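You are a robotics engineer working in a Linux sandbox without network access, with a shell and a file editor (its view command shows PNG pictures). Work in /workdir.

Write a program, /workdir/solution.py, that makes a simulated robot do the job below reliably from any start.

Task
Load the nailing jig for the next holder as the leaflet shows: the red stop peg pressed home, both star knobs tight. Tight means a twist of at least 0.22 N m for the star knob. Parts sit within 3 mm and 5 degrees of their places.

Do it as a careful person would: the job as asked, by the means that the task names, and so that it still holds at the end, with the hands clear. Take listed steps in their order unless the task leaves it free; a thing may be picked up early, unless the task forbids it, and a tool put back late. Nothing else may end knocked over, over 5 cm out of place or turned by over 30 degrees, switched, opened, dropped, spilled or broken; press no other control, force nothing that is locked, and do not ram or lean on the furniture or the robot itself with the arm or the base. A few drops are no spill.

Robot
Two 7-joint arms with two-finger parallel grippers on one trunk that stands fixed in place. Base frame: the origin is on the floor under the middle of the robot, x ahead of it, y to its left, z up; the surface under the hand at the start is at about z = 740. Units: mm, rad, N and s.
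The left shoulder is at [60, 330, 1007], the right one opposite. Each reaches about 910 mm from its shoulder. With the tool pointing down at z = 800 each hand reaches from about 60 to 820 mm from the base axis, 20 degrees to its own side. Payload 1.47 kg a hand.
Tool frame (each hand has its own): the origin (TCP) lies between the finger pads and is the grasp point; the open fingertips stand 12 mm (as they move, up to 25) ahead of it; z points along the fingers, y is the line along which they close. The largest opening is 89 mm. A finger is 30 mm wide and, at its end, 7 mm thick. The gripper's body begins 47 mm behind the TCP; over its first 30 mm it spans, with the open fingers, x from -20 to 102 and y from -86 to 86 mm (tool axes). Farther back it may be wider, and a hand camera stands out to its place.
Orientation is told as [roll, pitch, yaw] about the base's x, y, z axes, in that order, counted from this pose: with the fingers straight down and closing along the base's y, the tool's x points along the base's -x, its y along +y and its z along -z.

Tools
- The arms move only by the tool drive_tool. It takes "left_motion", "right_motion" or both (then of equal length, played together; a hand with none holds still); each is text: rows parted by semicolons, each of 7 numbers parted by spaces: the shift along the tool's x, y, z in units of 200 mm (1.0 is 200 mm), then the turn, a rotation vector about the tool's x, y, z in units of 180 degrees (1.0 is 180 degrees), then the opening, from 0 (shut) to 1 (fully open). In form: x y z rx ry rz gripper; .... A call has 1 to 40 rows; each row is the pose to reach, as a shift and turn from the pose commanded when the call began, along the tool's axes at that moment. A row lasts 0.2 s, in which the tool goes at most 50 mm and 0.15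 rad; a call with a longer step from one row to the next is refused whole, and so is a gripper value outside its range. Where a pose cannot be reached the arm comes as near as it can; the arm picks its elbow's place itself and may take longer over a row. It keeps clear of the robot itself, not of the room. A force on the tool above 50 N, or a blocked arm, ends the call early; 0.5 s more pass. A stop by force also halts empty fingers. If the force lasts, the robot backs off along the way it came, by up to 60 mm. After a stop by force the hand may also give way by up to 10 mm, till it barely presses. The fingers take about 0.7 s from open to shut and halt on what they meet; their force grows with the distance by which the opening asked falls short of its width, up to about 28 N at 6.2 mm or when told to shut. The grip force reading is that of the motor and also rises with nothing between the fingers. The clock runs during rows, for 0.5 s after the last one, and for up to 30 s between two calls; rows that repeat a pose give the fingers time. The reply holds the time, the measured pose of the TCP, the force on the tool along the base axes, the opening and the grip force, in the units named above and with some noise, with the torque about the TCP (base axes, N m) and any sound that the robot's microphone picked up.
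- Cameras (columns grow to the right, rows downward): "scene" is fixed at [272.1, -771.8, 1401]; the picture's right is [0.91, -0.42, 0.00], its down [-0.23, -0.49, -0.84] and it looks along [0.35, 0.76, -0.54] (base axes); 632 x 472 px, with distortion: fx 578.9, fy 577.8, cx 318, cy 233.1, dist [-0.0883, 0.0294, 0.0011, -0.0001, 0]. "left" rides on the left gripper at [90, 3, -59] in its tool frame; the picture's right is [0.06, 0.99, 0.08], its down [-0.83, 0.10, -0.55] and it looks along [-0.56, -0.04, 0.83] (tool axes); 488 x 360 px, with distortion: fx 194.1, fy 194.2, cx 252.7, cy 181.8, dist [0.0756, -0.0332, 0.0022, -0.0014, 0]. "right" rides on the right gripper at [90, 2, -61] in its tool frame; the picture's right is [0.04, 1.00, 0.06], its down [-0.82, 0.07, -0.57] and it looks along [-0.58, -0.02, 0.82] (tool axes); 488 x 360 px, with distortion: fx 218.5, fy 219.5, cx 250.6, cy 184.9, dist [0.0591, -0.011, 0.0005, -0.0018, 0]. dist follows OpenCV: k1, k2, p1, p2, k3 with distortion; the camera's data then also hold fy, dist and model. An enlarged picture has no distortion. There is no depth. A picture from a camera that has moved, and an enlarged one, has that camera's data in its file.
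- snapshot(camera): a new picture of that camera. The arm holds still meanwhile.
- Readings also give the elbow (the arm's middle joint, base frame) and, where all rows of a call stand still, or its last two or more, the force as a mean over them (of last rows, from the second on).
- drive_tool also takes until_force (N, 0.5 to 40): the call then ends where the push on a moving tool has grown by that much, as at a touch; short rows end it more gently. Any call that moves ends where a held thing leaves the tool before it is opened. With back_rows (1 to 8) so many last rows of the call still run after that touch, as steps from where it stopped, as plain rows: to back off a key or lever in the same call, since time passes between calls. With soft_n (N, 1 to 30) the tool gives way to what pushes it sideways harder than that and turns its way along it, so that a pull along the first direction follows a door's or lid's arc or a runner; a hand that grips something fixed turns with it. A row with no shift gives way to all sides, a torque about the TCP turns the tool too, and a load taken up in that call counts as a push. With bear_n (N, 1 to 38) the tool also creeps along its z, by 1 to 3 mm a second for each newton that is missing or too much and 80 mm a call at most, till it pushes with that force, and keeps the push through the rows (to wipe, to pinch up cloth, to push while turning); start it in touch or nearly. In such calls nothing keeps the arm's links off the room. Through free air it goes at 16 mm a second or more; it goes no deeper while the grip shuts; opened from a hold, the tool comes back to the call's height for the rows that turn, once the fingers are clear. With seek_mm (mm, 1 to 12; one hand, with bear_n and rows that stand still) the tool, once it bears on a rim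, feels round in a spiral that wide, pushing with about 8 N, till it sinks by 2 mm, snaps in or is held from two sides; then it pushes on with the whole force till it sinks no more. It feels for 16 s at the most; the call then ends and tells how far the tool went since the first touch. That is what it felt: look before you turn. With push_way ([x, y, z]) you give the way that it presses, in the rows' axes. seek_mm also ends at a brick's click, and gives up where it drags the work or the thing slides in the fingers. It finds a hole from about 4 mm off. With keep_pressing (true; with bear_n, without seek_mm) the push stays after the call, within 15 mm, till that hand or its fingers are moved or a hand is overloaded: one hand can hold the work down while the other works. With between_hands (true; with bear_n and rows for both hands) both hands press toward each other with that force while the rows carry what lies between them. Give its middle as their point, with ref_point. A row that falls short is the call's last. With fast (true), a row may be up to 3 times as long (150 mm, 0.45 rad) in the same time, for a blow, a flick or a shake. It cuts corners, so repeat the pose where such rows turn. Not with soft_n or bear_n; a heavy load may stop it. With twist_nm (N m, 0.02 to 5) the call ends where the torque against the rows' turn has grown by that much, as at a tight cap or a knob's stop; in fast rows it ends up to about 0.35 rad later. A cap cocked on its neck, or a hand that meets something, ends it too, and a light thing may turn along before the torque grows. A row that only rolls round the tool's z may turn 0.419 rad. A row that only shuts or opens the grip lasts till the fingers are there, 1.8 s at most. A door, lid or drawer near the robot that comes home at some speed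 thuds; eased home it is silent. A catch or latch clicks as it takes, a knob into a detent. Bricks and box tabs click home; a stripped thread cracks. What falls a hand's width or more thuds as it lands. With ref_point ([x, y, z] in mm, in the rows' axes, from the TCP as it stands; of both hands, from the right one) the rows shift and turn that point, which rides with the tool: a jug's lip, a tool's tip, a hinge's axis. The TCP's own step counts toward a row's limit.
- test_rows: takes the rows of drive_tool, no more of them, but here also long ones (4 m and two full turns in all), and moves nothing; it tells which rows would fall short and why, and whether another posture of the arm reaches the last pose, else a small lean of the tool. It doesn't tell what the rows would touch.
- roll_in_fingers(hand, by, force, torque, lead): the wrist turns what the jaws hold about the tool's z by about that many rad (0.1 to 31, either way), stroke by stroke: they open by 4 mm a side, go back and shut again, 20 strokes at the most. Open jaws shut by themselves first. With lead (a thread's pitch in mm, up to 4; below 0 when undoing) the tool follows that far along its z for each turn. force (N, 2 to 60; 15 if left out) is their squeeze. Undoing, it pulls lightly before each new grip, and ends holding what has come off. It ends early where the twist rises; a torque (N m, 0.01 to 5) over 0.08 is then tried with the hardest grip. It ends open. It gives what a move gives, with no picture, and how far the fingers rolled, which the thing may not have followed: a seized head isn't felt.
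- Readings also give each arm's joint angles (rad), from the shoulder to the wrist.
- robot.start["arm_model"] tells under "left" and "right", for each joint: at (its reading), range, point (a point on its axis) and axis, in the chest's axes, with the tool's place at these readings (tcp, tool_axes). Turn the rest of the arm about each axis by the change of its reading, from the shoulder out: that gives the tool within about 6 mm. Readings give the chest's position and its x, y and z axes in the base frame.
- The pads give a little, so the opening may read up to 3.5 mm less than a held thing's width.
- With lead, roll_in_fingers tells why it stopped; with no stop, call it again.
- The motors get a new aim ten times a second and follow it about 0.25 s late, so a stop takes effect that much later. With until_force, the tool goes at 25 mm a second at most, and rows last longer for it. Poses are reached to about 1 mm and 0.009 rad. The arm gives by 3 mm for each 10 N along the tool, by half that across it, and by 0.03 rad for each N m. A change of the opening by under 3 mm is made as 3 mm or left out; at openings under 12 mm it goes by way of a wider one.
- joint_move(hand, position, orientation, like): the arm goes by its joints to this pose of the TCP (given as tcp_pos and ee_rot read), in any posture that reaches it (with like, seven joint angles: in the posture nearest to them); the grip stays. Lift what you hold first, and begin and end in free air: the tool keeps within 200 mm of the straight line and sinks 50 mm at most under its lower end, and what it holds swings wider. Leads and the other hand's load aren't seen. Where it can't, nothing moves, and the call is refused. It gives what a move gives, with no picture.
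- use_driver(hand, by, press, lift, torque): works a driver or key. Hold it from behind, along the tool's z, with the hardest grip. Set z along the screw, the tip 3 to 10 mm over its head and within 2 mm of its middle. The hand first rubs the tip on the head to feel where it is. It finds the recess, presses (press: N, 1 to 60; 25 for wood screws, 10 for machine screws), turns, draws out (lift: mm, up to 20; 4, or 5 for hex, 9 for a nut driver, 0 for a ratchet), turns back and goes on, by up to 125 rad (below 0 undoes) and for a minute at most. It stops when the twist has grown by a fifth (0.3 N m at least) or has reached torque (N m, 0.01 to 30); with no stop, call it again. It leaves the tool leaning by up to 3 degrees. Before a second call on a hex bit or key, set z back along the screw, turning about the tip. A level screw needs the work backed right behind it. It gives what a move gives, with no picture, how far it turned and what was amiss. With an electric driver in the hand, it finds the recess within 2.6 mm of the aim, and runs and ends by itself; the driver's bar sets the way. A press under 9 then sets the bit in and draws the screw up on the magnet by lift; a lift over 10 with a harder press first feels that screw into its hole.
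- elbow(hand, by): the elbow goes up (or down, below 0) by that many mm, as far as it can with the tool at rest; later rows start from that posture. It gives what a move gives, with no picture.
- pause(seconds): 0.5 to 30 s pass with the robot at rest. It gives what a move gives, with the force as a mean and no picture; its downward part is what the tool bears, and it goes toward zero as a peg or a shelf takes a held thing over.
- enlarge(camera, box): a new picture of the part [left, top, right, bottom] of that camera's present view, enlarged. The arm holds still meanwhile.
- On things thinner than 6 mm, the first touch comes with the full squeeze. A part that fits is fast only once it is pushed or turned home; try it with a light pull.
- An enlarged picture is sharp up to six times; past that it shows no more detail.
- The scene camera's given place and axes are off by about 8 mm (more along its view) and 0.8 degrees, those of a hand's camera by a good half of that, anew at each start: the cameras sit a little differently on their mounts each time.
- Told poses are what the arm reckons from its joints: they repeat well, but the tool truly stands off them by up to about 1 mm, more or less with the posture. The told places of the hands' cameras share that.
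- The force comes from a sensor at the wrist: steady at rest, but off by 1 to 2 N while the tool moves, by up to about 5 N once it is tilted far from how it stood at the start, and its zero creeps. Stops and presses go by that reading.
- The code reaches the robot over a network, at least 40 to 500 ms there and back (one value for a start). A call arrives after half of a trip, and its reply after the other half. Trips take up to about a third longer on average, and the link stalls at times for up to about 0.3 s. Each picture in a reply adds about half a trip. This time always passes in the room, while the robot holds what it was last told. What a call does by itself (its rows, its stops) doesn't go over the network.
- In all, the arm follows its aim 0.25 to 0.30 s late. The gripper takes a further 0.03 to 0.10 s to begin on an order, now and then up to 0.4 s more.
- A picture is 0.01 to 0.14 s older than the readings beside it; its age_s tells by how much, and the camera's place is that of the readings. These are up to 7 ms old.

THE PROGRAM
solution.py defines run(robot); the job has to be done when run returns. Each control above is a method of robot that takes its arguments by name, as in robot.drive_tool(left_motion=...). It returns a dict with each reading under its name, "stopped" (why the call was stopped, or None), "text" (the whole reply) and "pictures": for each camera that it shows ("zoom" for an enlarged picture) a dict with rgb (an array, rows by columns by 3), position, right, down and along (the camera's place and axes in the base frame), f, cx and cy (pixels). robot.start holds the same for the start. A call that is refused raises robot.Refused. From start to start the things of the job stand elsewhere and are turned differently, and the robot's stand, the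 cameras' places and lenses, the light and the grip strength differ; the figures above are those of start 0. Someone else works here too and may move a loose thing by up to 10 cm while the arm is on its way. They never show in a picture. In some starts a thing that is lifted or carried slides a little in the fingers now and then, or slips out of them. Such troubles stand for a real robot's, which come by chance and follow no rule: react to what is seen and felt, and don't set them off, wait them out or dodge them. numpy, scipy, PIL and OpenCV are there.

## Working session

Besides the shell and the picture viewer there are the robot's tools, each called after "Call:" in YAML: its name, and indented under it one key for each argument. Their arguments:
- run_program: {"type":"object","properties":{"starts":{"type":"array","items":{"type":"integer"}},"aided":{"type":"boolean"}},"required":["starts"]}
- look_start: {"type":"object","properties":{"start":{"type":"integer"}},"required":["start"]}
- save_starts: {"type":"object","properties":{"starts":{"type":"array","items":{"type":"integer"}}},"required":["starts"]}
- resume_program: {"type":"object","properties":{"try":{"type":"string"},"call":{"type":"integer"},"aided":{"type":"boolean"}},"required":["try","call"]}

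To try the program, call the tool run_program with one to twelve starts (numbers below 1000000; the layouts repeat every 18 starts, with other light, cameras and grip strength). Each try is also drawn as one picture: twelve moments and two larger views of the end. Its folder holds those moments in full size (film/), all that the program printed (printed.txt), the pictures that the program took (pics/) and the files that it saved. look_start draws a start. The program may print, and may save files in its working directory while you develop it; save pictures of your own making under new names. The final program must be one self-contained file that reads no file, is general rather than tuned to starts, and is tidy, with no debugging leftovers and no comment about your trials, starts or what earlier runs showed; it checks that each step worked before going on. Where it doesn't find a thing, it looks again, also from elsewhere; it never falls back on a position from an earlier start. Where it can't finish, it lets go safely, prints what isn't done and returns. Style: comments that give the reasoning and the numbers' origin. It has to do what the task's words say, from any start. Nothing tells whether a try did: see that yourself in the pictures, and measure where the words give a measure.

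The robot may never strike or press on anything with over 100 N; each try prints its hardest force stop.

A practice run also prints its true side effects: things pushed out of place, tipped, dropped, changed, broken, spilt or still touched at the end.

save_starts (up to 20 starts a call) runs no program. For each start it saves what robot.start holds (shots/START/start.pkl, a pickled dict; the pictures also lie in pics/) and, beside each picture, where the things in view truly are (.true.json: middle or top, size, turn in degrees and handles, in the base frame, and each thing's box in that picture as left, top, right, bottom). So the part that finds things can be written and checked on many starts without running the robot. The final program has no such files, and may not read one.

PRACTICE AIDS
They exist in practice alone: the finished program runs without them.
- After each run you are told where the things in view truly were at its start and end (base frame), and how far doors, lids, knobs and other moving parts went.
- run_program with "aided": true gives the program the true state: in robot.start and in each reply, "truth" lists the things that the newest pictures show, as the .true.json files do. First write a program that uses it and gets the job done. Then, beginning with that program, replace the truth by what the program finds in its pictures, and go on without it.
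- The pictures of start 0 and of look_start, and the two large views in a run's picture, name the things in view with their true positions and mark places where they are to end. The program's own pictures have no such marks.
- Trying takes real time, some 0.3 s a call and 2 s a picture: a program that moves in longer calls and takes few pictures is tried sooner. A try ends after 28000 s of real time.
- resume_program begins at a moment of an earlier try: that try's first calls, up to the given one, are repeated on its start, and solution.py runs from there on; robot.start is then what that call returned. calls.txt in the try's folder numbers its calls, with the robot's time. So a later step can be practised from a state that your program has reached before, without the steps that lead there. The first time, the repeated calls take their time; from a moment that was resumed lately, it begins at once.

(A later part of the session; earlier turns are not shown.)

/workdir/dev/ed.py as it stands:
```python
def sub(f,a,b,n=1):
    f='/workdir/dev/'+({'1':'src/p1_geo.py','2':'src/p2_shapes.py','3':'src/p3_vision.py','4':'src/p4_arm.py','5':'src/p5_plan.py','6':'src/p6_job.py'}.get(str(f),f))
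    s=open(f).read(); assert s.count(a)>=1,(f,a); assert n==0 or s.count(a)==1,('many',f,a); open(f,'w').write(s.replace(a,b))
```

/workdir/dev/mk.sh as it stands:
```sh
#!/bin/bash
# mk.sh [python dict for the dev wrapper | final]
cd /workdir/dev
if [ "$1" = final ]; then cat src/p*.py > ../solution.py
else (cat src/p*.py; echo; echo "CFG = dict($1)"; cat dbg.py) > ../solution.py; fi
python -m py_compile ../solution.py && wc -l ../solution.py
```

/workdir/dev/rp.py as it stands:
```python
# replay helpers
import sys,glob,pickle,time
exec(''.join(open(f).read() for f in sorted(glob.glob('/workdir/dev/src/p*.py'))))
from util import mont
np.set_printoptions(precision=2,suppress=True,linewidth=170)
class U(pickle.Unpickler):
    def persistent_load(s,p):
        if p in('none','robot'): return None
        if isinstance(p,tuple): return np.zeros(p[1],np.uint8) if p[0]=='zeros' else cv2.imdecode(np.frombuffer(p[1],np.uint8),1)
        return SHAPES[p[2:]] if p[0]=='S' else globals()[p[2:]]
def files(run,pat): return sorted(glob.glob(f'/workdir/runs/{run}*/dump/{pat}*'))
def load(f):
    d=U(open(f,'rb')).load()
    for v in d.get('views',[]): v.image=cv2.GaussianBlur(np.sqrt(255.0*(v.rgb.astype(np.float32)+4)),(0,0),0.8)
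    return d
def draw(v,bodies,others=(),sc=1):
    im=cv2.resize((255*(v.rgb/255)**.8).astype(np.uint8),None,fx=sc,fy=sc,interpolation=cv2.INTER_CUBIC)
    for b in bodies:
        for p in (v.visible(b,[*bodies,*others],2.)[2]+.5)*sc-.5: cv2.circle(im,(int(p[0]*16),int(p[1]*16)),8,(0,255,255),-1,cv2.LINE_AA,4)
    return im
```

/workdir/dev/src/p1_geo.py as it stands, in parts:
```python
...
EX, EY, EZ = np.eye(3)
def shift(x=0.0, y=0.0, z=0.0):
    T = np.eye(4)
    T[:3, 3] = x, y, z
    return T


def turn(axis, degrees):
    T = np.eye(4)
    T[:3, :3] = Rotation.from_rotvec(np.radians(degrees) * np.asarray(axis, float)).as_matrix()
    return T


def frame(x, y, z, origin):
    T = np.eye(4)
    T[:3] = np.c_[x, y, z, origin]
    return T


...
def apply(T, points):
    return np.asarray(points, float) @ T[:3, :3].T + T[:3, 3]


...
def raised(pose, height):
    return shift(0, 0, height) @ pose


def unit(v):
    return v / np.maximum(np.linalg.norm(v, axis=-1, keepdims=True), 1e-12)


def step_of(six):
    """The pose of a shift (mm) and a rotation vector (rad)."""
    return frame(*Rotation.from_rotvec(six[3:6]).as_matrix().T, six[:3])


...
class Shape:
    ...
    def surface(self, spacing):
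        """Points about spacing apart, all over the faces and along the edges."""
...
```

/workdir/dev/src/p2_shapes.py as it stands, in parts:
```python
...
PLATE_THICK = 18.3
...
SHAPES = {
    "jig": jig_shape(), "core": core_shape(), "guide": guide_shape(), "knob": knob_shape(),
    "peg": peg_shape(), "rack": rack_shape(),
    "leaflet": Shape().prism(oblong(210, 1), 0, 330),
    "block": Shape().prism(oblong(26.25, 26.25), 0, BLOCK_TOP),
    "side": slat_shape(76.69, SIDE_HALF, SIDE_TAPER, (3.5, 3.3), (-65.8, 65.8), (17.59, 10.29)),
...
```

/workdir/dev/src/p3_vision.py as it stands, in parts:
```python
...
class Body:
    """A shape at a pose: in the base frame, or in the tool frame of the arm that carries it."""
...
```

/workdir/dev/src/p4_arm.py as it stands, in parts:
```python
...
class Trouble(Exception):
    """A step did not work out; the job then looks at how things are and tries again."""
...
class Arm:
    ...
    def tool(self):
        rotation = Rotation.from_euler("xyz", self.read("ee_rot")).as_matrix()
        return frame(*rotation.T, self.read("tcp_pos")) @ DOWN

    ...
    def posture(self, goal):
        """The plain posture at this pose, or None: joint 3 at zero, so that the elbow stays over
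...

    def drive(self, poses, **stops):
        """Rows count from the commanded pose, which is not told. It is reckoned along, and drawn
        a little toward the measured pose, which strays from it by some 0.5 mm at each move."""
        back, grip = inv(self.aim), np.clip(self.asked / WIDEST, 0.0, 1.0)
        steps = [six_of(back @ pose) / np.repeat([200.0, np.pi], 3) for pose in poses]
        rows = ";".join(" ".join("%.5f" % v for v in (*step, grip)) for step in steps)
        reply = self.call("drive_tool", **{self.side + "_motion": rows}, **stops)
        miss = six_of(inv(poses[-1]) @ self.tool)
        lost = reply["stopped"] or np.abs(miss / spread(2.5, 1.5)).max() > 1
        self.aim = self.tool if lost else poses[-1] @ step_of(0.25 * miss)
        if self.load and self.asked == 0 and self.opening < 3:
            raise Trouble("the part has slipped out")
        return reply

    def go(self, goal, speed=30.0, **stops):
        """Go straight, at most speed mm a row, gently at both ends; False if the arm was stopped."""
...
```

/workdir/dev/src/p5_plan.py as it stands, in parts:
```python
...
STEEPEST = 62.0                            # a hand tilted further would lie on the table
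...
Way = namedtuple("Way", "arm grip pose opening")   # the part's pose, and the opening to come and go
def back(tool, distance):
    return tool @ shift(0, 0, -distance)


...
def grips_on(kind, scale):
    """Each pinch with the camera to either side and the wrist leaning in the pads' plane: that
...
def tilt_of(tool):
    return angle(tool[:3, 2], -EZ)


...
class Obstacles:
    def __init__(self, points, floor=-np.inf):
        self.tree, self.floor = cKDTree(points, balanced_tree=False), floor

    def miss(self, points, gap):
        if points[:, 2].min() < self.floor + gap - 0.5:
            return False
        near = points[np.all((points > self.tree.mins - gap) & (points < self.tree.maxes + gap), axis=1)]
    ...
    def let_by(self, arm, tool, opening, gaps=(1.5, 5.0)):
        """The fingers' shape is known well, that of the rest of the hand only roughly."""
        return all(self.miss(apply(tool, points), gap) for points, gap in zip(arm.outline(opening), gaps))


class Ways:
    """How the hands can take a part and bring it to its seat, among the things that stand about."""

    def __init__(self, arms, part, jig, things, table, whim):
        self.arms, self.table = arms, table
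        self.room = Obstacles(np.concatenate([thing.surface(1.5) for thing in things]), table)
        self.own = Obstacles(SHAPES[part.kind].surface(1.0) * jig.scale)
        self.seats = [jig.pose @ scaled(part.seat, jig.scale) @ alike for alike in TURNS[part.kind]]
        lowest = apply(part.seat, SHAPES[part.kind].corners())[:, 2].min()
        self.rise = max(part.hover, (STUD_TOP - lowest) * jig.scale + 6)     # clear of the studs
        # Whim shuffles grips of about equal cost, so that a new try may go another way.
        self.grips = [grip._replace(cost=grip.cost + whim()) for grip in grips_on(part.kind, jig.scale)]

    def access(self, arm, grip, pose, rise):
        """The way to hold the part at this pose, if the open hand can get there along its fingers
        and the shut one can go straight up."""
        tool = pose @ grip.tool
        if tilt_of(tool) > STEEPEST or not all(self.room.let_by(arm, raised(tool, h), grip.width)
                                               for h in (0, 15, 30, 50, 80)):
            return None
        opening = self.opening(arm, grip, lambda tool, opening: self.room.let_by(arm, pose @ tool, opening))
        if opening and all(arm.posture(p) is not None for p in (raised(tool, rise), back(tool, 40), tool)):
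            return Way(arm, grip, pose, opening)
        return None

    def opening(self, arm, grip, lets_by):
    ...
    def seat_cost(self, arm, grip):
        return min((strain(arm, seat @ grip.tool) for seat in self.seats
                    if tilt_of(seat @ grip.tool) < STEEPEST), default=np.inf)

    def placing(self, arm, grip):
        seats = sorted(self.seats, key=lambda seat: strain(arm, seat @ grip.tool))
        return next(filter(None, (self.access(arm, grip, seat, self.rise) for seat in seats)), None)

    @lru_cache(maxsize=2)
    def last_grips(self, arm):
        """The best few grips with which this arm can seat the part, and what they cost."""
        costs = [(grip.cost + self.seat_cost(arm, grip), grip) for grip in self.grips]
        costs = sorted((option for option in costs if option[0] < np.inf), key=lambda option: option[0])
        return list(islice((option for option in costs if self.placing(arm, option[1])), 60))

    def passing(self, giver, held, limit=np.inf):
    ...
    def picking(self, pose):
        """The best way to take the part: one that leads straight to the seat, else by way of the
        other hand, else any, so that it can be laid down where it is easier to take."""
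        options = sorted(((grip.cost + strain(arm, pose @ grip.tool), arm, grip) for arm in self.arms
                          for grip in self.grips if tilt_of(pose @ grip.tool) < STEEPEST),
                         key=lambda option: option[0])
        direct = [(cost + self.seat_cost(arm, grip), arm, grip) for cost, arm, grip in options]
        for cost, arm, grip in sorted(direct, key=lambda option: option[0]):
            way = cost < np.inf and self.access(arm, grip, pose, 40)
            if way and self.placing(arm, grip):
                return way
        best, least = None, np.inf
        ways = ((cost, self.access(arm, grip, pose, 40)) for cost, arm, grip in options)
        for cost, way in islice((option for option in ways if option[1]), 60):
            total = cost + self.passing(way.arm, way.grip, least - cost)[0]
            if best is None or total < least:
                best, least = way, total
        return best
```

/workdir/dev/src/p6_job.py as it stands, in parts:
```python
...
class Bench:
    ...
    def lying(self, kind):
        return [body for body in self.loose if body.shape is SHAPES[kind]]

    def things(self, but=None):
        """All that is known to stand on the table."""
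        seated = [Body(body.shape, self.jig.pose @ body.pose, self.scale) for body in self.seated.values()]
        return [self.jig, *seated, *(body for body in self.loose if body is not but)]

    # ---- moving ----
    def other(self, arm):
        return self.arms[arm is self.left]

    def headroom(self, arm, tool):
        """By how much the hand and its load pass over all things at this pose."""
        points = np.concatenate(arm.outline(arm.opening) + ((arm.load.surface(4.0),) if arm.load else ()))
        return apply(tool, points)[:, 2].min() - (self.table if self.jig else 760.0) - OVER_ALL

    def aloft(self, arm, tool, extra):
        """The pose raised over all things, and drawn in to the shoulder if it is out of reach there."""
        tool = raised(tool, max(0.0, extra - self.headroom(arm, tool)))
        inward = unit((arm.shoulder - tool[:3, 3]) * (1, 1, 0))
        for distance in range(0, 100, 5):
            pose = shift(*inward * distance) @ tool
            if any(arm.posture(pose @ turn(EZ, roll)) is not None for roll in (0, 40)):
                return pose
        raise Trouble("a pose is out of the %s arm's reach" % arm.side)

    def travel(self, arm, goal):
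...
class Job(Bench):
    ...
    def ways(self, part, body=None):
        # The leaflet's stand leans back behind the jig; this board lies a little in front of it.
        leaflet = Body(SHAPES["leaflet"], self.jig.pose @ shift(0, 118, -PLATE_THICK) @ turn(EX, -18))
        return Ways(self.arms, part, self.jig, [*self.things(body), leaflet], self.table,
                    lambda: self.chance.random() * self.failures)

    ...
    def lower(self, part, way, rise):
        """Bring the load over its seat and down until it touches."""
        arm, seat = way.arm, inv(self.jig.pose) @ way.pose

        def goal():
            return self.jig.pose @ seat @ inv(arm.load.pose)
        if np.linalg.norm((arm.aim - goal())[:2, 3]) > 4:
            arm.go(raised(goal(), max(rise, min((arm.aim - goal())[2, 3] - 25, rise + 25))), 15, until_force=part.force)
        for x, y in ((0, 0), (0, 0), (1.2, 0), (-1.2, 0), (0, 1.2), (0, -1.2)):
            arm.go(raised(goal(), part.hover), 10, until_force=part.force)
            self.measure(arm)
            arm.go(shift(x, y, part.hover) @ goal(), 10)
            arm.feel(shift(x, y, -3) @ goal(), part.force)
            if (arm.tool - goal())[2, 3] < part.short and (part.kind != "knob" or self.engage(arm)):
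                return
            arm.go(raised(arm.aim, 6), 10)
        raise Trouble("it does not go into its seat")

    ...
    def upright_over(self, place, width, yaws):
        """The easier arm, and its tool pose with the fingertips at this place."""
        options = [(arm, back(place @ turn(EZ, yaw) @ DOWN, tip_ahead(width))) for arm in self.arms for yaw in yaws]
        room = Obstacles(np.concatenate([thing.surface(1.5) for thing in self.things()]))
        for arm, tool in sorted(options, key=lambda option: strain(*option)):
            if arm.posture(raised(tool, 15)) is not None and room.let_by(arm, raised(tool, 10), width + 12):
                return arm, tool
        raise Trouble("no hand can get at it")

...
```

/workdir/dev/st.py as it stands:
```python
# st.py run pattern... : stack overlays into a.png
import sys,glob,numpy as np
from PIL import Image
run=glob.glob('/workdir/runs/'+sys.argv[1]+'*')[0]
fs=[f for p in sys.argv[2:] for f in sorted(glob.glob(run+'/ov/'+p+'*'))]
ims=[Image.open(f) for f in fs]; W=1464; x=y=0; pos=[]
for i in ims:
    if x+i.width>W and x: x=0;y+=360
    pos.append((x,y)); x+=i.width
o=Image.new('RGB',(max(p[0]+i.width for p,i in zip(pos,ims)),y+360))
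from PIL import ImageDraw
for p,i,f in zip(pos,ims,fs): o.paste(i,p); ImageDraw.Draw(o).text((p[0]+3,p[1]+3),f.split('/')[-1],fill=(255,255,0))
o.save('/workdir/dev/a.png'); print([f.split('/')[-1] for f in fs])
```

```bash
cd /workdir/dev; cat > e.py <<'E'
from ed import sub
sub(1,'''    T[:3, :3] = Rotation.from_rotvec(np.radians(degrees) * np.asarray(axis, float)).as_matrix()''','''    T[:3, :3] = cv2.Rodrigues(np.radians(degrees) * np.asarray(axis, float))[0]''')
sub(1,'''    T[:3] = np.c_[x, y, z, origin]
''','''    T[:3] = np.array([x, y, z, origin]).T
''')
sub(1,'''    return frame(*Rotation.from_rotvec(six[3:6]).as_matrix().T, six[:3])''','''    return shift(*six[:3]) @ turn(six[3:6], np.degrees(1.0))''')
sub(4,'''    def drive(self, poses, **stops):''','''    def drawn_in(self, tool, most):
        """The pose, drawn toward the shoulder by up to most mm if it is out of reach; or None."""
        inward = unit((self.shoulder - tool[:3, 3]) * (1, 1, 0))
        poses = (shift(*inward * distance) @ tool for distance in range(0, most + 1, 4))
        return next((pose for pose in poses if self.posture(pose) is not None), None)

    def drive(self, poses, **stops):''')
sub(5,'''    def __init__(self, points, floor=-np.inf):
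        self.tree, self.floor = cKDTree(points, balanced_tree=False), floor

    def miss(self, points, gap):
        if points[:, 2].min() < self.floor + gap - 0.5:
            return False''','''    """Points, and planes as poses whose z points into the free side."""

    def __init__(self, points, planes=()):
        self.tree, self.planes = cKDTree(points, balanced_tree=False), planes

    def miss(self, points, gap):
        if any(((points - plane[:3, 3]) @ plane[:3, 2]).min() < gap - 0.5 for plane in self.planes):
            return False''')
sub(5,'''    def __init__(self, arms, part, jig, things, table, whim):
        self.arms, self.table = arms, table
        self.room = Obstacles(np.concatenate([thing.surface(1.5) for thing in things]), table)
''','''    def __init__(self, arms, part, jig, room, table, whim):
        self.arms, self.part, self.room, self.table = arms, part, room, table
''')
sub(5,'''        self.grips = [grip._replace(cost=grip.cost + whim()) for grip in grips_on(part.kind, jig.scale)]
''','''        self.grips = [grip._replace(cost=grip.cost + whim()) for grip in grips_on(part.kind, jig.scale)]
        self.best_grips = {}
''')
sub(5,'''    def access(self, arm, grip, pose, rise):''','''    def access(self, arm, grip, pose):''')
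sub(5,'''        if tilt_of(tool) > STEEPEST or not all(self.room.let_by(arm, raised(tool, h), grip.width)
                                               for h in (0, 15, 30, 50, 80)):
            return None
        opening = self.opening(arm, grip, lambda tool, opening: self.room.let_by(arm, pose @ tool, opening))
        if opening and all(arm.posture(p) is not None for p in (raised(tool, rise), back(tool, 40), tool)):
            return Way(arm, grip, pose, opening)
        return None
''','''        if (tilt_of(tool) > STEEPEST or arm.posture(raised(tool, 42)) is None
                or not all(self.room.let_by(arm, raised(tool, h), grip.width) for h in (0, 15, 30, 50, 80))):
            return None
        opening = self.opening(arm, grip, lambda tool, opening: self.room.let_by(arm, pose @ tool, opening))
        if opening and all(arm.posture(p) is not None for p in (back(tool, 40), tool)):
            return Way(arm, grip, pose, opening)
        return None
''')
sub(5,'''        return next(filter(None, (self.access(arm, grip, seat, self.rise) for seat in seats)), None)

    @lru_cache(maxsize=2)
    def last_grips(self, arm):
        """The best few grips with which this arm can seat the part, and what they cost."""
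        costs = [(grip.cost + self.seat_cost(arm, grip), grip) for grip in self.grips]
        costs = sorted((option for option in costs if option[0] < np.inf), key=lambda option: option[0])
        return list(islice((option for option in costs if self.placing(arm, option[1])), 60))
''','''        for way in filter(None, (self.access(arm, grip, seat) for seat in seats)):
            if arm.drawn_in(raised(way.pose @ grip.tool, self.rise), 12) is not None:
                return way
        return None

    def last_grips(self, arm):
        """The best few grips with which this arm can seat the part, and what they cost."""
        if arm not in self.best_grips:
            costs = [(grip.cost + self.seat_cost(arm, grip), grip) for grip in self.grips]
            costs = sorted((option for option in costs if option[0] < np.inf), key=lambda option: option[0])
            self.best_grips[arm] = list(islice((option for option in costs if self.placing(arm, option[1])), 60))
        return self.best_grips[arm]
''')
sub(5,'self.access(arm, grip, pose, 40)','self.access(arm, grip, pose)',0)
sub(6,'''        inward = unit((arm.shoulder - tool[:3, 3]) * (1, 1, 0))
        for distance in range(0, 100, 5):
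            pose = shift(*inward * distance) @ tool
            if any(arm.posture(pose @ turn(EZ, roll)) is not None for roll in (0, 40)):
                return pose
        raise Trouble("a pose is out of the %s arm's reach" % arm.side)
''','''        # Near the ends of the wrist's turn there is no plain posture, yet the arm may stand there.
        for roll in (0, 40):
            pose = arm.drawn_in(tool @ turn(EZ, roll), 100)
            if pose is not None:
                return pose @ turn(EZ, -roll)
        raise Trouble("a pose is out of the %s arm's reach" % arm.side)
''')
sub(6,'''    # ---- moving ----
''','''    def room(self, but=None):
        """What the hands must keep off. The leaflet's stand leans back behind the jig and the wall
        runs to its left; the board and the plane taken for them lie a little nearer than they do."""
        foot = self.jig.pose @ shift(0, 0, -PLATE_THICK * self.scale)
        leaflet = apply(foot @ shift(0, 118, 0) @ turn(EX, -18), SHAPES["leaflet"].surface(3.0))
        return Obstacles(np.concatenate([leaflet] + [thing.surface(1.5) for thing in self.things(but)]),
                         [raised(np.eye(4), self.table), foot @ shift(-490) @ turn(EY, 90)])

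    # ---- moving ----
''')
sub(6,'''        # The leaflet's stand leans back behind the jig; this board lies a little in front of it.
        leaflet = Body(SHAPES["leaflet"], self.jig.pose @ shift(0, 118, -PLATE_THICK) @ turn(EX, -18))
        return Ways(self.arms, part, self.jig, [*self.things(body), leaflet], self.table,
                    lambda: self.chance.random() * self.failures)''','''        return Ways(self.arms, part, self.jig, self.room(body), self.table, lambda: self.chance.random() * self.failures)''')
sub(6,'''            arm.go(raised(goal(), max(rise, min((arm.aim - goal())[2, 3] - 25, rise + 25))), 15, until_force=part.force)
''','''            over = arm.drawn_in(raised(goal(), np.clip((arm.aim - goal())[2, 3] - 25, rise, rise + 25)), 40)
            if over is None:
                raise Trouble("its seat is out of reach")
            arm.go(over, 15, until_force=part.force)
''')
sub(6,'''        room = Obstacles(np.concatenate([thing.surface(1.5) for thing in self.things()]))
''','''        room = self.room()
''')
E
python e.py; time python plan_test.py 4 0 6
```

```text
start 4 s 0.983
   | core | r c0.7 op45/21 tips[ 0.  0. 43.] tilt0 yaw-135 | tilt0 yaw-92 op45 | 0.3s
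   | far si | l c1.2 op31/7 tips[ 1. 15.  0.] tilt23 yaw-96 | tilt30 yaw83 op31 | 8.9s
   | near s | l c0.6 op17/7 tips[ 1. 11.  0.] tilt3 yaw-96 | tilt10 yaw-87 op31 | 0.3s
   | face s | l c0.9 op31/7 tips[-20.  21.   0.] tilt11 yaw-96 | PASS r c1.7 op89/81 tips[22.  0. -2.] tilt30 yaw-13 giver tilt 60 z 904 | tilt0 yaw-92 op89 | 9.2s
   | stop p | r c0.0 op63/39 tips[ 0.  0. 59.] tilt0 yaw-9 | tilt0 yaw-2 op63 | 0.5s
   | nail g | r c0.7 op42/18 tips[0. 0. 9.] tilt0 yaw-115 | tilt0 yaw-92 op42 | 0.2s
   | left k | r c0.0 op59/35 tips[0. 0. 4.] tilt0 yaw6 | tilt0 yaw-32 op59 | 0.3s
   | right  | r c0.0 op59/35 tips[0. 0. 4.] tilt0 yaw-31 | tilt0 yaw-32 op59 | 0.3s
start 0 s 1.000
   | core | r c0.7 op46/22 tips[ 0.  0. 44.] tilt0 yaw-83 | tilt0 yaw-90 op46 | 0.3s
   | far si | l c3.2 op18/8 tips[-47.  19.   0.] tilt3 yaw-78 | PASS r c0.0 op32/8 tips[0. 6. 0.] tilt15 yaw90 giver tilt 15 z 919 | tilt20 yaw85 op24 | 27.1s
   | near s | l c0.0 op32/8 tips[0. 6. 0.] tilt7 yaw-78 | tilt0 yaw-85 op32 | 0.3s
   | face s | l c0.9 op32/8 tips[-20.  22.   0.] tilt11 yaw-78 | PASS r c2.7 op89/83 tips[22.  0. -2.] tilt30 yaw-13 giver tilt 60 z 906 | tilt0 yaw-90 op89 | 10.0s
   | stop p | r c0.0 op63/39 tips[ 0.  0. 60.] tilt0 yaw-4 | tilt0 yaw-0 op63 | 0.4s
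   | nail g | r c0.7 op42/18 tips[ 0.  0. 10.] tilt0 yaw-99 | tilt0 yaw-90 op42 | 0.3s
   | left k | l c0.0 op60/36 tips[0. 0. 4.] tilt0 yaw-91 | tilt0 yaw-90 op60 | 0.4s
   | right  | r c0.0 op60/36 tips[0. 0. 4.] tilt0 yaw6 | tilt0 yaw-30 op60 | 0.3s
start 6 s 0.942
   | core | r c0.7 op44/20 tips[ 0.  0. 41.] tilt0 yaw-98 | tilt0 yaw-88 op44 | 0.3s
   | far si | l c0.6 op17/7 tips[1. 9. 0.] tilt7 yaw-79 | tilt0 yaw-93 op31 | 0.4s
   | near s | l c0.0 op31/7 tips[0. 4. 0.] tilt7 yaw-79 | tilt0 yaw-83 op23 | 0.3s
   | face s | l c1.9 op31/7 tips[-46.  21.   0.] tilt1 yaw-79 | PASS r c1.1 op89/80 tips[10.  0. -2.] tilt45 yaw-4 giver tilt 45 z 905 | tilt0 yaw-88 op89 | 10.1s
   | stop p | l c0.0 op61/37 tips[ 0.  0. 57.] tilt10 yaw-70 | tilt10 yaw2 op61 | 3.8s
   | nail g | r c1.2 op41/17 tips[ 0.  0. 12.] tilt10 yaw-70 | tilt10 yaw-88 op41 | 0.6s
   | left k | l c1.7 op59/35 tips[0. 0. 4.] tilt0 yaw7 | tilt0 yaw-38 op59 | 0.6s
   | right  | r c0.0 op57/33 tips[0. 0. 4.] tilt0 yaw12 | tilt0 yaw-28 op57 | 0.3s
real	1m16.030s
user	1m18.511s
sys	0m0.079s
```

```bash
cd /workdir/dev; ./mk.sh ""
```

```text
1724 ../solution.py
```

Call:
run_program:
  starts: [2,4,6]

```text
start 2: the program ran to its end; ended at 170 s after 138 calls; force stops 0; side effects: none; picture: runs/016_start2/film.png
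truly, at the start (base frame, mm): side slat middle [583.0, 296.0, 774.0], turned -87.0 degrees; side slat middle [539.0, 294.0, 774.0], turned -87.0 degrees; tapered core middle [518.0, -234.0, 771.0], turned -81.0 degrees; face slat middle [628.0, 297.0, 791.0], turned -87.0 degrees; nail guide middle [727.0, -285.0, 756.0], turned -84.0 degrees; stop peg middle [482.0, 123.0, 799.0], turned -17.0 degrees; star knob middle [482.0, -19.0, 751.0], turned -91.0 degrees; star knob middle [604.0, -230.0, 751.0], turned -105.0 degrees; peg block middle [482.0, 123.0, 753.0], turned -126.0 degrees; slat stand middle [583.0, 295.0, 754.0], turned -87.0 degrees
truly, at the end (base frame, mm): side slat middle [695.0, 11.0, 801.0], turned -94.0 degrees; side slat middle [538.0, 293.0, 774.0], turned -87.0 degrees; tapered core middle [657.0, 11.0, 789.0], turned -90.0 degrees; face slat middle [627.0, 297.0, 791.0], turned -87.0 degrees; nail guide middle [727.0, -285.0, 756.0], turned -84.0 degrees; stop peg middle [482.0, 123.0, 799.0], turned -17.0 degrees; star knob middle [482.0, -19.0, 751.0], turned -91.0 degrees; star knob middle [604.0, -230.0, 751.0], turned -105.0 degrees; peg block middle [482.0, 123.0, 753.0], turned -126.0 degrees; slat stand middle [583.0, 295.0, 754.0], turned -87.0 degrees
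steps 2 calls 138 cpu 18 | #100 seating the far side slat: it lies 4.6 mm and 0.4 degrees off its seat | #110 seating the far side slat: the fingers met something | #124 seating the far side slat: it is not to be found | #137 seating the far side slat: it is not to be found

start 4: the program ran to its end; ended at 459 s after 294 calls; force stops 0; side effects: jg face is still touched; picture: runs/016_start4/film.png
truly, at the start (base frame, mm): side slat middle [673.0, 186.0, 771.0], turned -96.0 degrees; side slat middle [717.0, 180.0, 771.0], turned 84.0 degrees; tapered core middle [517.0, -302.0, 768.0], turned -135.0 degrees; face slat middle [628.0, 191.0, 788.0], turned 84.0 degrees; nail guide middle [709.0, -330.0, 753.0], turned -115.0 degrees; stop peg middle [532.0, 121.0, 796.0], turned 51.0 degrees; star knob middle [492.0, -40.0, 748.0], turned -114.0 degrees; star knob middle [514.0, -137.0, 748.0], turned -91.0 degrees; peg block middle [532.0, 121.0, 750.0], turned -124.0 degrees
truly, at the end (base frame, mm): side slat middle [638.0, -63.0, 798.0], turned -92.0 degrees; side slat middle [713.0, -71.0, 807.0], turned -101.0 degrees; tapered core middle [675.0, -67.0, 786.0], turned -96.0 degrees; face slat middle [412.0, 245.0, 1014.0], turned -120.0 degrees; nail guide middle [709.0, -330.0, 753.0], turned -115.0 degrees; stop peg middle [532.0, 121.0, 796.0], turned 51.0 degrees; star knob middle [492.0, -40.0, 748.0], turned -114.0 degrees; star knob middle [514.0, -137.0, 748.0], turned -91.0 degrees; peg block middle [532.0, 121.0, 750.0], turned -124.0 degrees; slat stand middle [673.0, 185.0, 751.0], turned -96.0 degrees
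steps 4 calls 294 cpu 76 | #51 seating the core: it is no longer where it was | #134 seating the far side slat: it lies 9.0 mm and 1.2 degrees off its seat | #163 seating the far side slat: it lies 4.9 mm and 0.3 degrees off its seat | #245 seating the face slat: the other hand missed it | #258 seating the face slat: the other hand missed it | #274 seating the face slat: the other hand missed it | #291 seating the face slat: the other hand missed it

start 6: the program ran to its end; ended at 799 s after 353 calls; force stops 0; side effects: none; picture: runs/016_start6/film.png
truly, at the start (base frame, mm): side slat middle [635.0, 257.0, 763.0], turned -79.0 degrees; side slat middle [593.0, 248.0, 763.0], turned -79.0 degrees; tapered core middle [549.0, -179.0, 760.0], turned -98.0 degrees; face slat middle [677.0, 264.0, 780.0], turned -79.0 degrees; nail guide middle [752.0, -173.0, 746.0], turned -70.0 degrees; stop peg middle [478.0, 191.0, 787.0], turned -10.0 degrees; star knob middle [567.0, 68.0, 741.0], turned -103.0 degrees; star knob middle [538.0, -57.0, 741.0], turned -108.0 degrees; peg block middle [478.0, 191.0, 743.0], turned -43.0 degrees; slat stand middle [635.0, 256.0, 744.0], turned -79.0 degrees
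truly, at the end (base frame, mm): side slat middle [709.0, 41.0, 789.0], turned -93.0 degrees; side slat middle [637.0, 38.0, 789.0], turned -83.0 degrees; tapered core middle [673.0, 39.0, 778.0], turned -88.0 degrees; face slat middle [673.0, 41.0, 823.0], turned -88.0 degrees; nail guide middle [673.0, 40.0, 840.0], turned -88.0 degrees; stop peg middle [614.0, 37.0, 783.0], turned 53.0 degrees; star knob middle [670.0, 108.0, 841.0], turned 42.0 degrees; star knob middle [676.0, -29.0, 841.0], turned 89.0 degrees; peg block middle [478.0, 191.0, 743.0], turned -43.0 degrees; slat stand middle [635.0, 256.0, 744.0], turned -79.0 degrees
steps 12 calls 353 cpu 46 | #54 seating the core: it is no longer where it was
```

```bash
cd /workdir/runs; grep -n "step 2" -A48 016_start2/log.txt | cut -c1-260
```

```text
66:== step 2 seating the far side slat call 70 cpu 10
67-  WAY picking ('left', 'cost 0.6', 'w 7.4 op 17.4', 'tips', array([ 0.7, 10.4,  0. ]), 'tilt 7 yaw -87') cpu 0.3
68-   #71 t88 r drive<go<travel<park [658.   10.6 900.7] yaw -89.5 tilt 0.7 F [ 0.3  0.5 -0.3] M [-0.07  0.04  0.  ] op 45.2 gf 0.1  
69-   #72 t90 r swing<travel<park<pick [ 419.6 -259.7 1060.4] yaw -59.9 tilt 0.1 F [ 0.4  0.  -0.1] M [-0.02  0.06  0.  ] op 45.2 gf 0.1  
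70-   #73 t92 l drive<open_to<pick<load [ 420.1  260.3 1059.9] yaw 60.0 tilt 0.2 F [-0.2  0.   0.1] M [ 0.   -0.02  0.  ] op 18.0 gf 0.1  
71-   #74 t97 l swing<travel<pick<load [585.3 286.9 904.7] yaw -86.8 tilt 7.1 F [ 0.  -0.4  0.6] M [ 0.05  0.01 -0.01] op 17.7 gf 0.0  
72-  see #76 sight side 0.88 at [582.6 295.  777. ] yaw -86.6 moved [-0.17 -1.11  0.56] [-0.25  0.   -0.14] ov/076_sight_side_29.jpg
73-   #77 t100 l drive<go<pick<load [585.  286.1 846.4] yaw -86.8 tilt 7.1 F [ 0.3 -0.3  0.5] M [0.04 0.04 0.01] op 17.7 gf 0.0 {'until_force': 5} 
74-  see #79 sight side 0.89 at [582.6 295.  778.9] yaw -86.5 moved [-0.04  1.92  0.08] [0.12 0.11 0.08] ov/079_sight_side_30.jpg
75-   #80 t102 l drive<go<take<pick [584.  287.5 843.1] yaw -86.8 tilt 7.1 F [ 0.1 -0.4  0.5] M [0.06 0.02 0.  ] op 17.7 gf 0.0 {'until_force': 5} 
76-   #81 t105 l drive<feel<take<pick [584.  290.5 813.8] yaw -86.8 tilt 7.1 F [ 0.3 -0.5  0.6] M [0.07 0.04 0.  ] op 17.7 gf 0.1 {'until_force': 5} 
77-   #82 t106 l drive<open_to<take<pick [584.2 290.4 814. ] yaw -86.3 tilt 7.1 F [ 0.8 -0.5  0.8] M [ 0.07  0.   -0.01] op 7.5 gf 27.9  
78-   #83 t107 l drive<go<pick<load [583.3 290.4 854.1] yaw -86.3 tilt 7.1 F [ 0.2 -0.7  0. ] M [0.11 0.05 0.  ] op 7.5 gf 27.3  
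79-  WAY placing ('left', 'cost 0.0', 'w 7.5 op 31.5', 'tips', array([ 1. , 10.7, -0. ]), 'tilt 0 yaw -94') cpu 0.1
80-   #84 t109 l drive<go<travel<visit [583.5 290.4 941.3] yaw -86.4 tilt 7.3 F [ 0.  -0.4  0.1] M [ 0.05  0.01 -0.01] op 7.2 gf 28.0  
81-   #85 t111 l swing<travel<visit<load [680.1  17.3 950. ] yaw -93.7 tilt 0.3 F [ 0.   0.  -0.5] M [ 0.    0.   -0.01] op 7.2 gf 27.6  
82-  see #88 measure side 0.68 at [680.   17.4 914.9] yaw -93.6 moved [0.4  0.35 0.13] [ 0.04  0.39 -0.28] ov/088_measure_side_31.jpg
83-  fit #88 measure side 0.67 at [680.   17.4 915. ] yaw -93.61 s 0.9797 moved [0.   0.01 0.  ] [-0.01  0.01 -0.01]
84-  fit #88 measure jig 0.87 at [657.1   9.7 761.4] yaw -89.40 s 0.9797 moved [ 0.68 -0.33  0.25] [ 0.04  0.03 -0.04]
85-   #89 t114 l drive<go<lower<load [686.7  14.6 933.4] yaw -94.2 tilt 0.3 F [-0.3 -0.1  0.1] M [ 0.01 -0.04  0.  ] op 7.2 gf 28.0 {'until_force': 5} 
86-   #90 t117 l drive<go<lower<load [694.9  11.2 878.1] yaw -94.2 tilt 0.4 F [-0.1 -0.1 -0.1] M [ 0.   -0.01  0.  ] op 7.2 gf 27.7 {'until_force': 5} 
87-  see #93 measure side 0.82 at [694.9  11.  843. ] yaw -94.1 moved [ 0.04 -0.06 -0.  ] [-0.1   0.   -0.01] ov/093_measure_side_33.jpg
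88-  fit #93 measure side 0.81 at [694.8  11.  843. ] yaw -94.13 s 0.9797 moved [-0.   -0.    0.01] [-0.03  0.    0.  ]
89-  fit #93 measure jig 0.85 at [657.    9.8 761.3] yaw -89.35 s 0.9797 moved [-0.1  -0.07 -0.03] [ 0.08 -0.04  0.05]
90-   #94 t118 l drive<go<lower<load [694.8  11.2 878.7] yaw -94.2 tilt 0.4 F [-0.1 -0.1 -0.3] M [ 0.01 -0.02  0.  ] op 7.2 gf 27.9  
91-   #95 t125 l drive<feel<lower<load [695.   10.3 841.9] yaw -94.2 tilt 0.4 F [ 0.2 -1.   0.9] M [ 0.03 -0.01 -0.02] op 7.2 gf 28.0 {'until_force': 5} stopped in row 28 (left hand): TOUCH
92-   #96 t126 l drive<open_to<release<load [694.8  10.8 841.9] yaw -94.2 tilt 0.4 F [ 0.1 -0.1  0. ] M [0.01 0.02 0.  ] op 31.6 gf 0.1  
93-   #97 t128 l drive<go<release<load [694.6  11.1 882.1] yaw -94.2 tilt 0.4 F [ 0.  -0.1  0.1] M [0.01 0.   0.  ] op 31.6 gf 0.0  
94-  see #100 examine side 0.80 at [694.4  12.8 801.8] yaw -94.0 moved [-3.01 -4.87  0.79] [-0.2   0.1  -0.18] ov/100_examine_side_35.jpg
95-  fit #100 examine side 0.79 at [694.4  12.9 802.1] yaw -94.04 s 0.9797 moved [-0.02  0.38 -0.01] [ 0.01 -0.01 -0.02]
96-  fit #100 examine jig 0.83 at [656.7  10.1 761.4] yaw -89.35 s 0.9797 moved [-0.31 -0.33  0.05] [ 0.04 -0.06  0.  ]
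97-  EXAMINE far side slat 0.80 [-2.6  -3.76 -0.51] 0.4
98-seating the far side slat: it lies 4.6 mm and 0.4 degrees off its seat
99-   #101 t130 l drive<go<recover<attempt [692.   12.3 918.6] yaw -94.2 tilt 0.6 F [ 0.2 -0.1  0.1] M [0.01 0.04 0.  ] op 31.6 gf 0.1  left hand out of reach, approached as far as the arm can: row 5 (row 5: the arm is stretched; short by 10.0 mm and 0.0 rad)
100:== step 2 seating the far side slat call 101 cpu 12
101-  WAY picking ('left', 'cost 0.8', 'w 7.4 op 23.4', 'tips', array([0.3, 5.4, 0. ]), 'tilt 0 yaw -94') cpu 0.2
102-   #102 t132 l drive<open_to<pick<load [692.1  12.7 918.6] yaw -94.2 tilt 0.6 F [ 0.  -0.1  0. ] M [0.02 0.01 0.  ] op 23.5 gf 0.0  
103-   #103 t133 l swing<travel<pick<load [690.9  14.1 903.7] yaw -94.2 tilt 0.3 F [0.  0.  0.1] M [0.   0.01 0.  ] op 23.5 gf 0.1  
104-  see #105 sight side 0.84 at [695.5   9.9 799.1] yaw -94.0 moved [ 2.68 -3.19 -1.32] [ 0.92  0.02 -0.04] ov/105_sight_side_37.jpg
105-   #106 t135 l drive<go<pick<load [694.7   9.6 864.5] yaw -94.2 tilt 1.1 F [-0.2 -0.2 -0.1] M [ 0.04 -0.02 -0.01] op 23.5 gf 0.1 {'until_force': 5} 
106-  see #108 sight side 0.86 at [694.5  10.9 802.5] yaw -94.2 moved [-0.73  3.44  1.05] [-0.74 -0.16 -1.38] ov/108_sight_side_38.jpg
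107-   #109 t136 l drive<go<take<pick [694.8   9.2 863. ] yaw -94.2 tilt 1.7 F [ 0.  -0.1  0.2] M [0.02 0.   0.  ] op 23.5 gf 0.2 {'until_force': 5} 
108-   #110 t140 l drive<feel<take<pick [693.9   9.8 836.4] yaw -94.2 tilt 1.8 F [-0.3 -0.1  0.9] M [0.03 0.03 0.  ] op 23.5 gf 0.7 {'until_force': 5} stopped in row 13 (left hand): TOUCH
109-seating the far side slat: the fingers met something
110-   #111 t142 l drive<go<recover<attempt [693.    8.8 886.8] yaw -94.2 tilt 1.7 F [0.2 0.4 0.6] M [-0.06  0.04  0.  ] op 23.5 gf 0.1  
111:== step 2 seating the far side slat call 111 cpu 12
112-   #112 t143 l drive<go<travel<visit [689.5  10.7 904.6] yaw -94.2 tilt 1.7 F [ 0.2 -0.2  0.5] M [0.02 0.03 0.  ] op 23.5 gf 0.1  
113-   #113 t149 l swing<travel<visit<survey [ 500.   199.9 1060. ] yaw 0.2 tilt 0.2 F [0. 0. 0.] M [0.   0.01 0.  ] op 23.5 gf 0.1  
114-  see #115 sight rack 0.73 at [582.8 295.7 743.6] yaw -86.6 moved [-0.51  0.09  0.51] [-0.09  0.06 -0.07] ov/115_sight_rack_39.jpg
115-  see #117 find_racked side 0.59 at [538.1 291.5 778.7] yaw -86.3 moved [ 1.61 -0.04  0.27] [-0.8   0.26  0.01] ov/117_find_racked_side_40.jpg
116-  see #117 find_racked face 0.73 at [626.9 297.5 791.9] yaw -86.7 moved [ 1.02 -0.58  0.35] [-0.7  -0.13 -0.04] ov/117_find_racked_face_41.jpg
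117-   #118 t153 l swing<travel<park<visit [ 420.2  260.5 1060. ] yaw 60.0 tilt 0.1 F [ 0.  -0.1  0. ] M [ 0.02 -0.01  0.  ] op 23.5 gf 0.1  
118-   #119 t155 r swing<travel<visit<survey [ 500.6 -199.4 1059.8] yaw 0.1 tilt 0.2 F [ 0.5  0.2 -0.3] M [-0.02  0.06  0.  ] op 45.2 gf 0.0  
119-  see #121 sight rack 0.16 at [ 503.9 -386.5  745.3] yaw -179.3 moved [-0.33 -1.75  1.83] [0.11 0.03 0.05] ov/121_sight_rack_42.jpg
120-  see #122 sight rack 0.15 at [ 476.8 -361.2  743.4] yaw -89.4 moved [-0.44  0.25 -0.01] [-0.15  0.01  0.04] ov/122_sight_rack_43.jpg
121-  see #123 sight rack 0.13 at [ 504.2 -401.9  745.1] yaw -179.4 moved [-0.41 -1.64  1.66] [-0.    0.1   0.07] ov/123_sight_rack_44.jpg
122-  see #124 sight rack 0.13 at [ 461.7 -361.4  743.4] yaw -89.4 moved [-0.34  0.28 -0.03] [-0.12 -0.01  0.05] ov/124_sight_rack_45.jpg
123-seating the far side slat: it is not to be found
124:== step 2 seating the far side slat call 124 cpu 15
125-   #125 t159 r swing<travel<park<visit [ 419.6 -260.1 1059.8] yaw -59.9 tilt 0.3 F [ 0.9 -0.1 -0.2] M [ 0.02  0.11 -0.01] op 45.2 gf 0.0  
126-   #126 t160 l swing<travel<visit<survey [ 500.6  199.7 1060.2] yaw -0.1 tilt 0.1 F [0.  0.  0.2] M [-0.02  0.    0.  ] op 23.5 gf 0.0  
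127-  see #128 sight rack 0.74 at [582.8 295.6 743.5] yaw -86.6 moved [-0.57  0.15  0.46] [-0.07 -0.   -0.1 ] ov/128_sight_rack_46.jpg
128-  see #130 find_racked side 0.59 at [538.1 291.4 778.6] yaw -86.3 moved [ 1.65 -0.09  0.31] [-0.83  0.28  0.02] ov/130_find_racked_side_47.jpg
129-  see #130 find_racked face 0.80 at [626.9 297.4 791.7] yaw -86.6 moved [ 1.11 -0.64  0.4 ] [-0.81 -0.07 -0.06] ov/130_find_racked_face_48.jpg
130-   #131 t164 l swing<travel<park<visit [ 419.8  260.5 1060.3] yaw 60.1 tilt 0.1 F [ 0.1 -0.2  0.3] M [0.02 0.02 0.  ] op 23.5 gf 0.1  
131-   #132 t166 r swing<travel<visit<survey [ 500.5 -199.6 1060. ] yaw 0.2 tilt 0.1 F [0.6 0.3 0.3] M [-0.05  0.09  0.  ] op 45.2 gf 0.1  
132-  see #134 sight rack 0.16 at [ 503.8 -388.   743.6] yaw -179.4 moved [-0.42 -0.44  0.02] [0.04 0.01 0.08] ov/134_sight_rack_49.jpg
133-  see #135 sight rack 0.12 at [ 453.5 -360.5  745. ] yaw -89.4 moved [-1.48  1.69  1.57] [-0.05 -0.02  0.01] ov/135_sight_rack_50.jpg
134-  see #136 sight rack 0.15 at [ 476.7 -361.5  743.4] yaw -89.4 moved [-0.4   0.45 -0.03] [-0.11  0.04  0.05] ov/136_sight_rack_51.jpg
135-  see #137 sight rack 0.13 at [ 504.  -402.2  745.1] yaw -179.4 moved [-0.58 -1.5   1.6 ] [-0.15  0.09  0.1 ] ov/137_sight_rack_52.jpg
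136-seating the far side slat: it is not to be found
137-   #138 t170 r swing<travel<park<run [ 420.  -260.1 1059.5] yaw -60.1 tilt 0.3 F [ 0.7  0.3 -0.5] M [-0.04  0.08  0.  ] op 45.2 gf 0.0  
138-== SUMMARY steps 2 #100 seating the far side slat: it lies 4.6 mm and 0.4 degrees off its seat | #110 seating the far side slat: the fingers met something | #124 seating the far side slat: it is not to be found | #137 seating the far side slat: it is not t
```

```bash
cd /workdir/dev; python st.py 016_start2 093_measure_side 100_examine_side 108_sight
```

```text
['093_measure_side_33.jpg', '100_examine_side_35.jpg', '108_sight_side_38.jpg']
```

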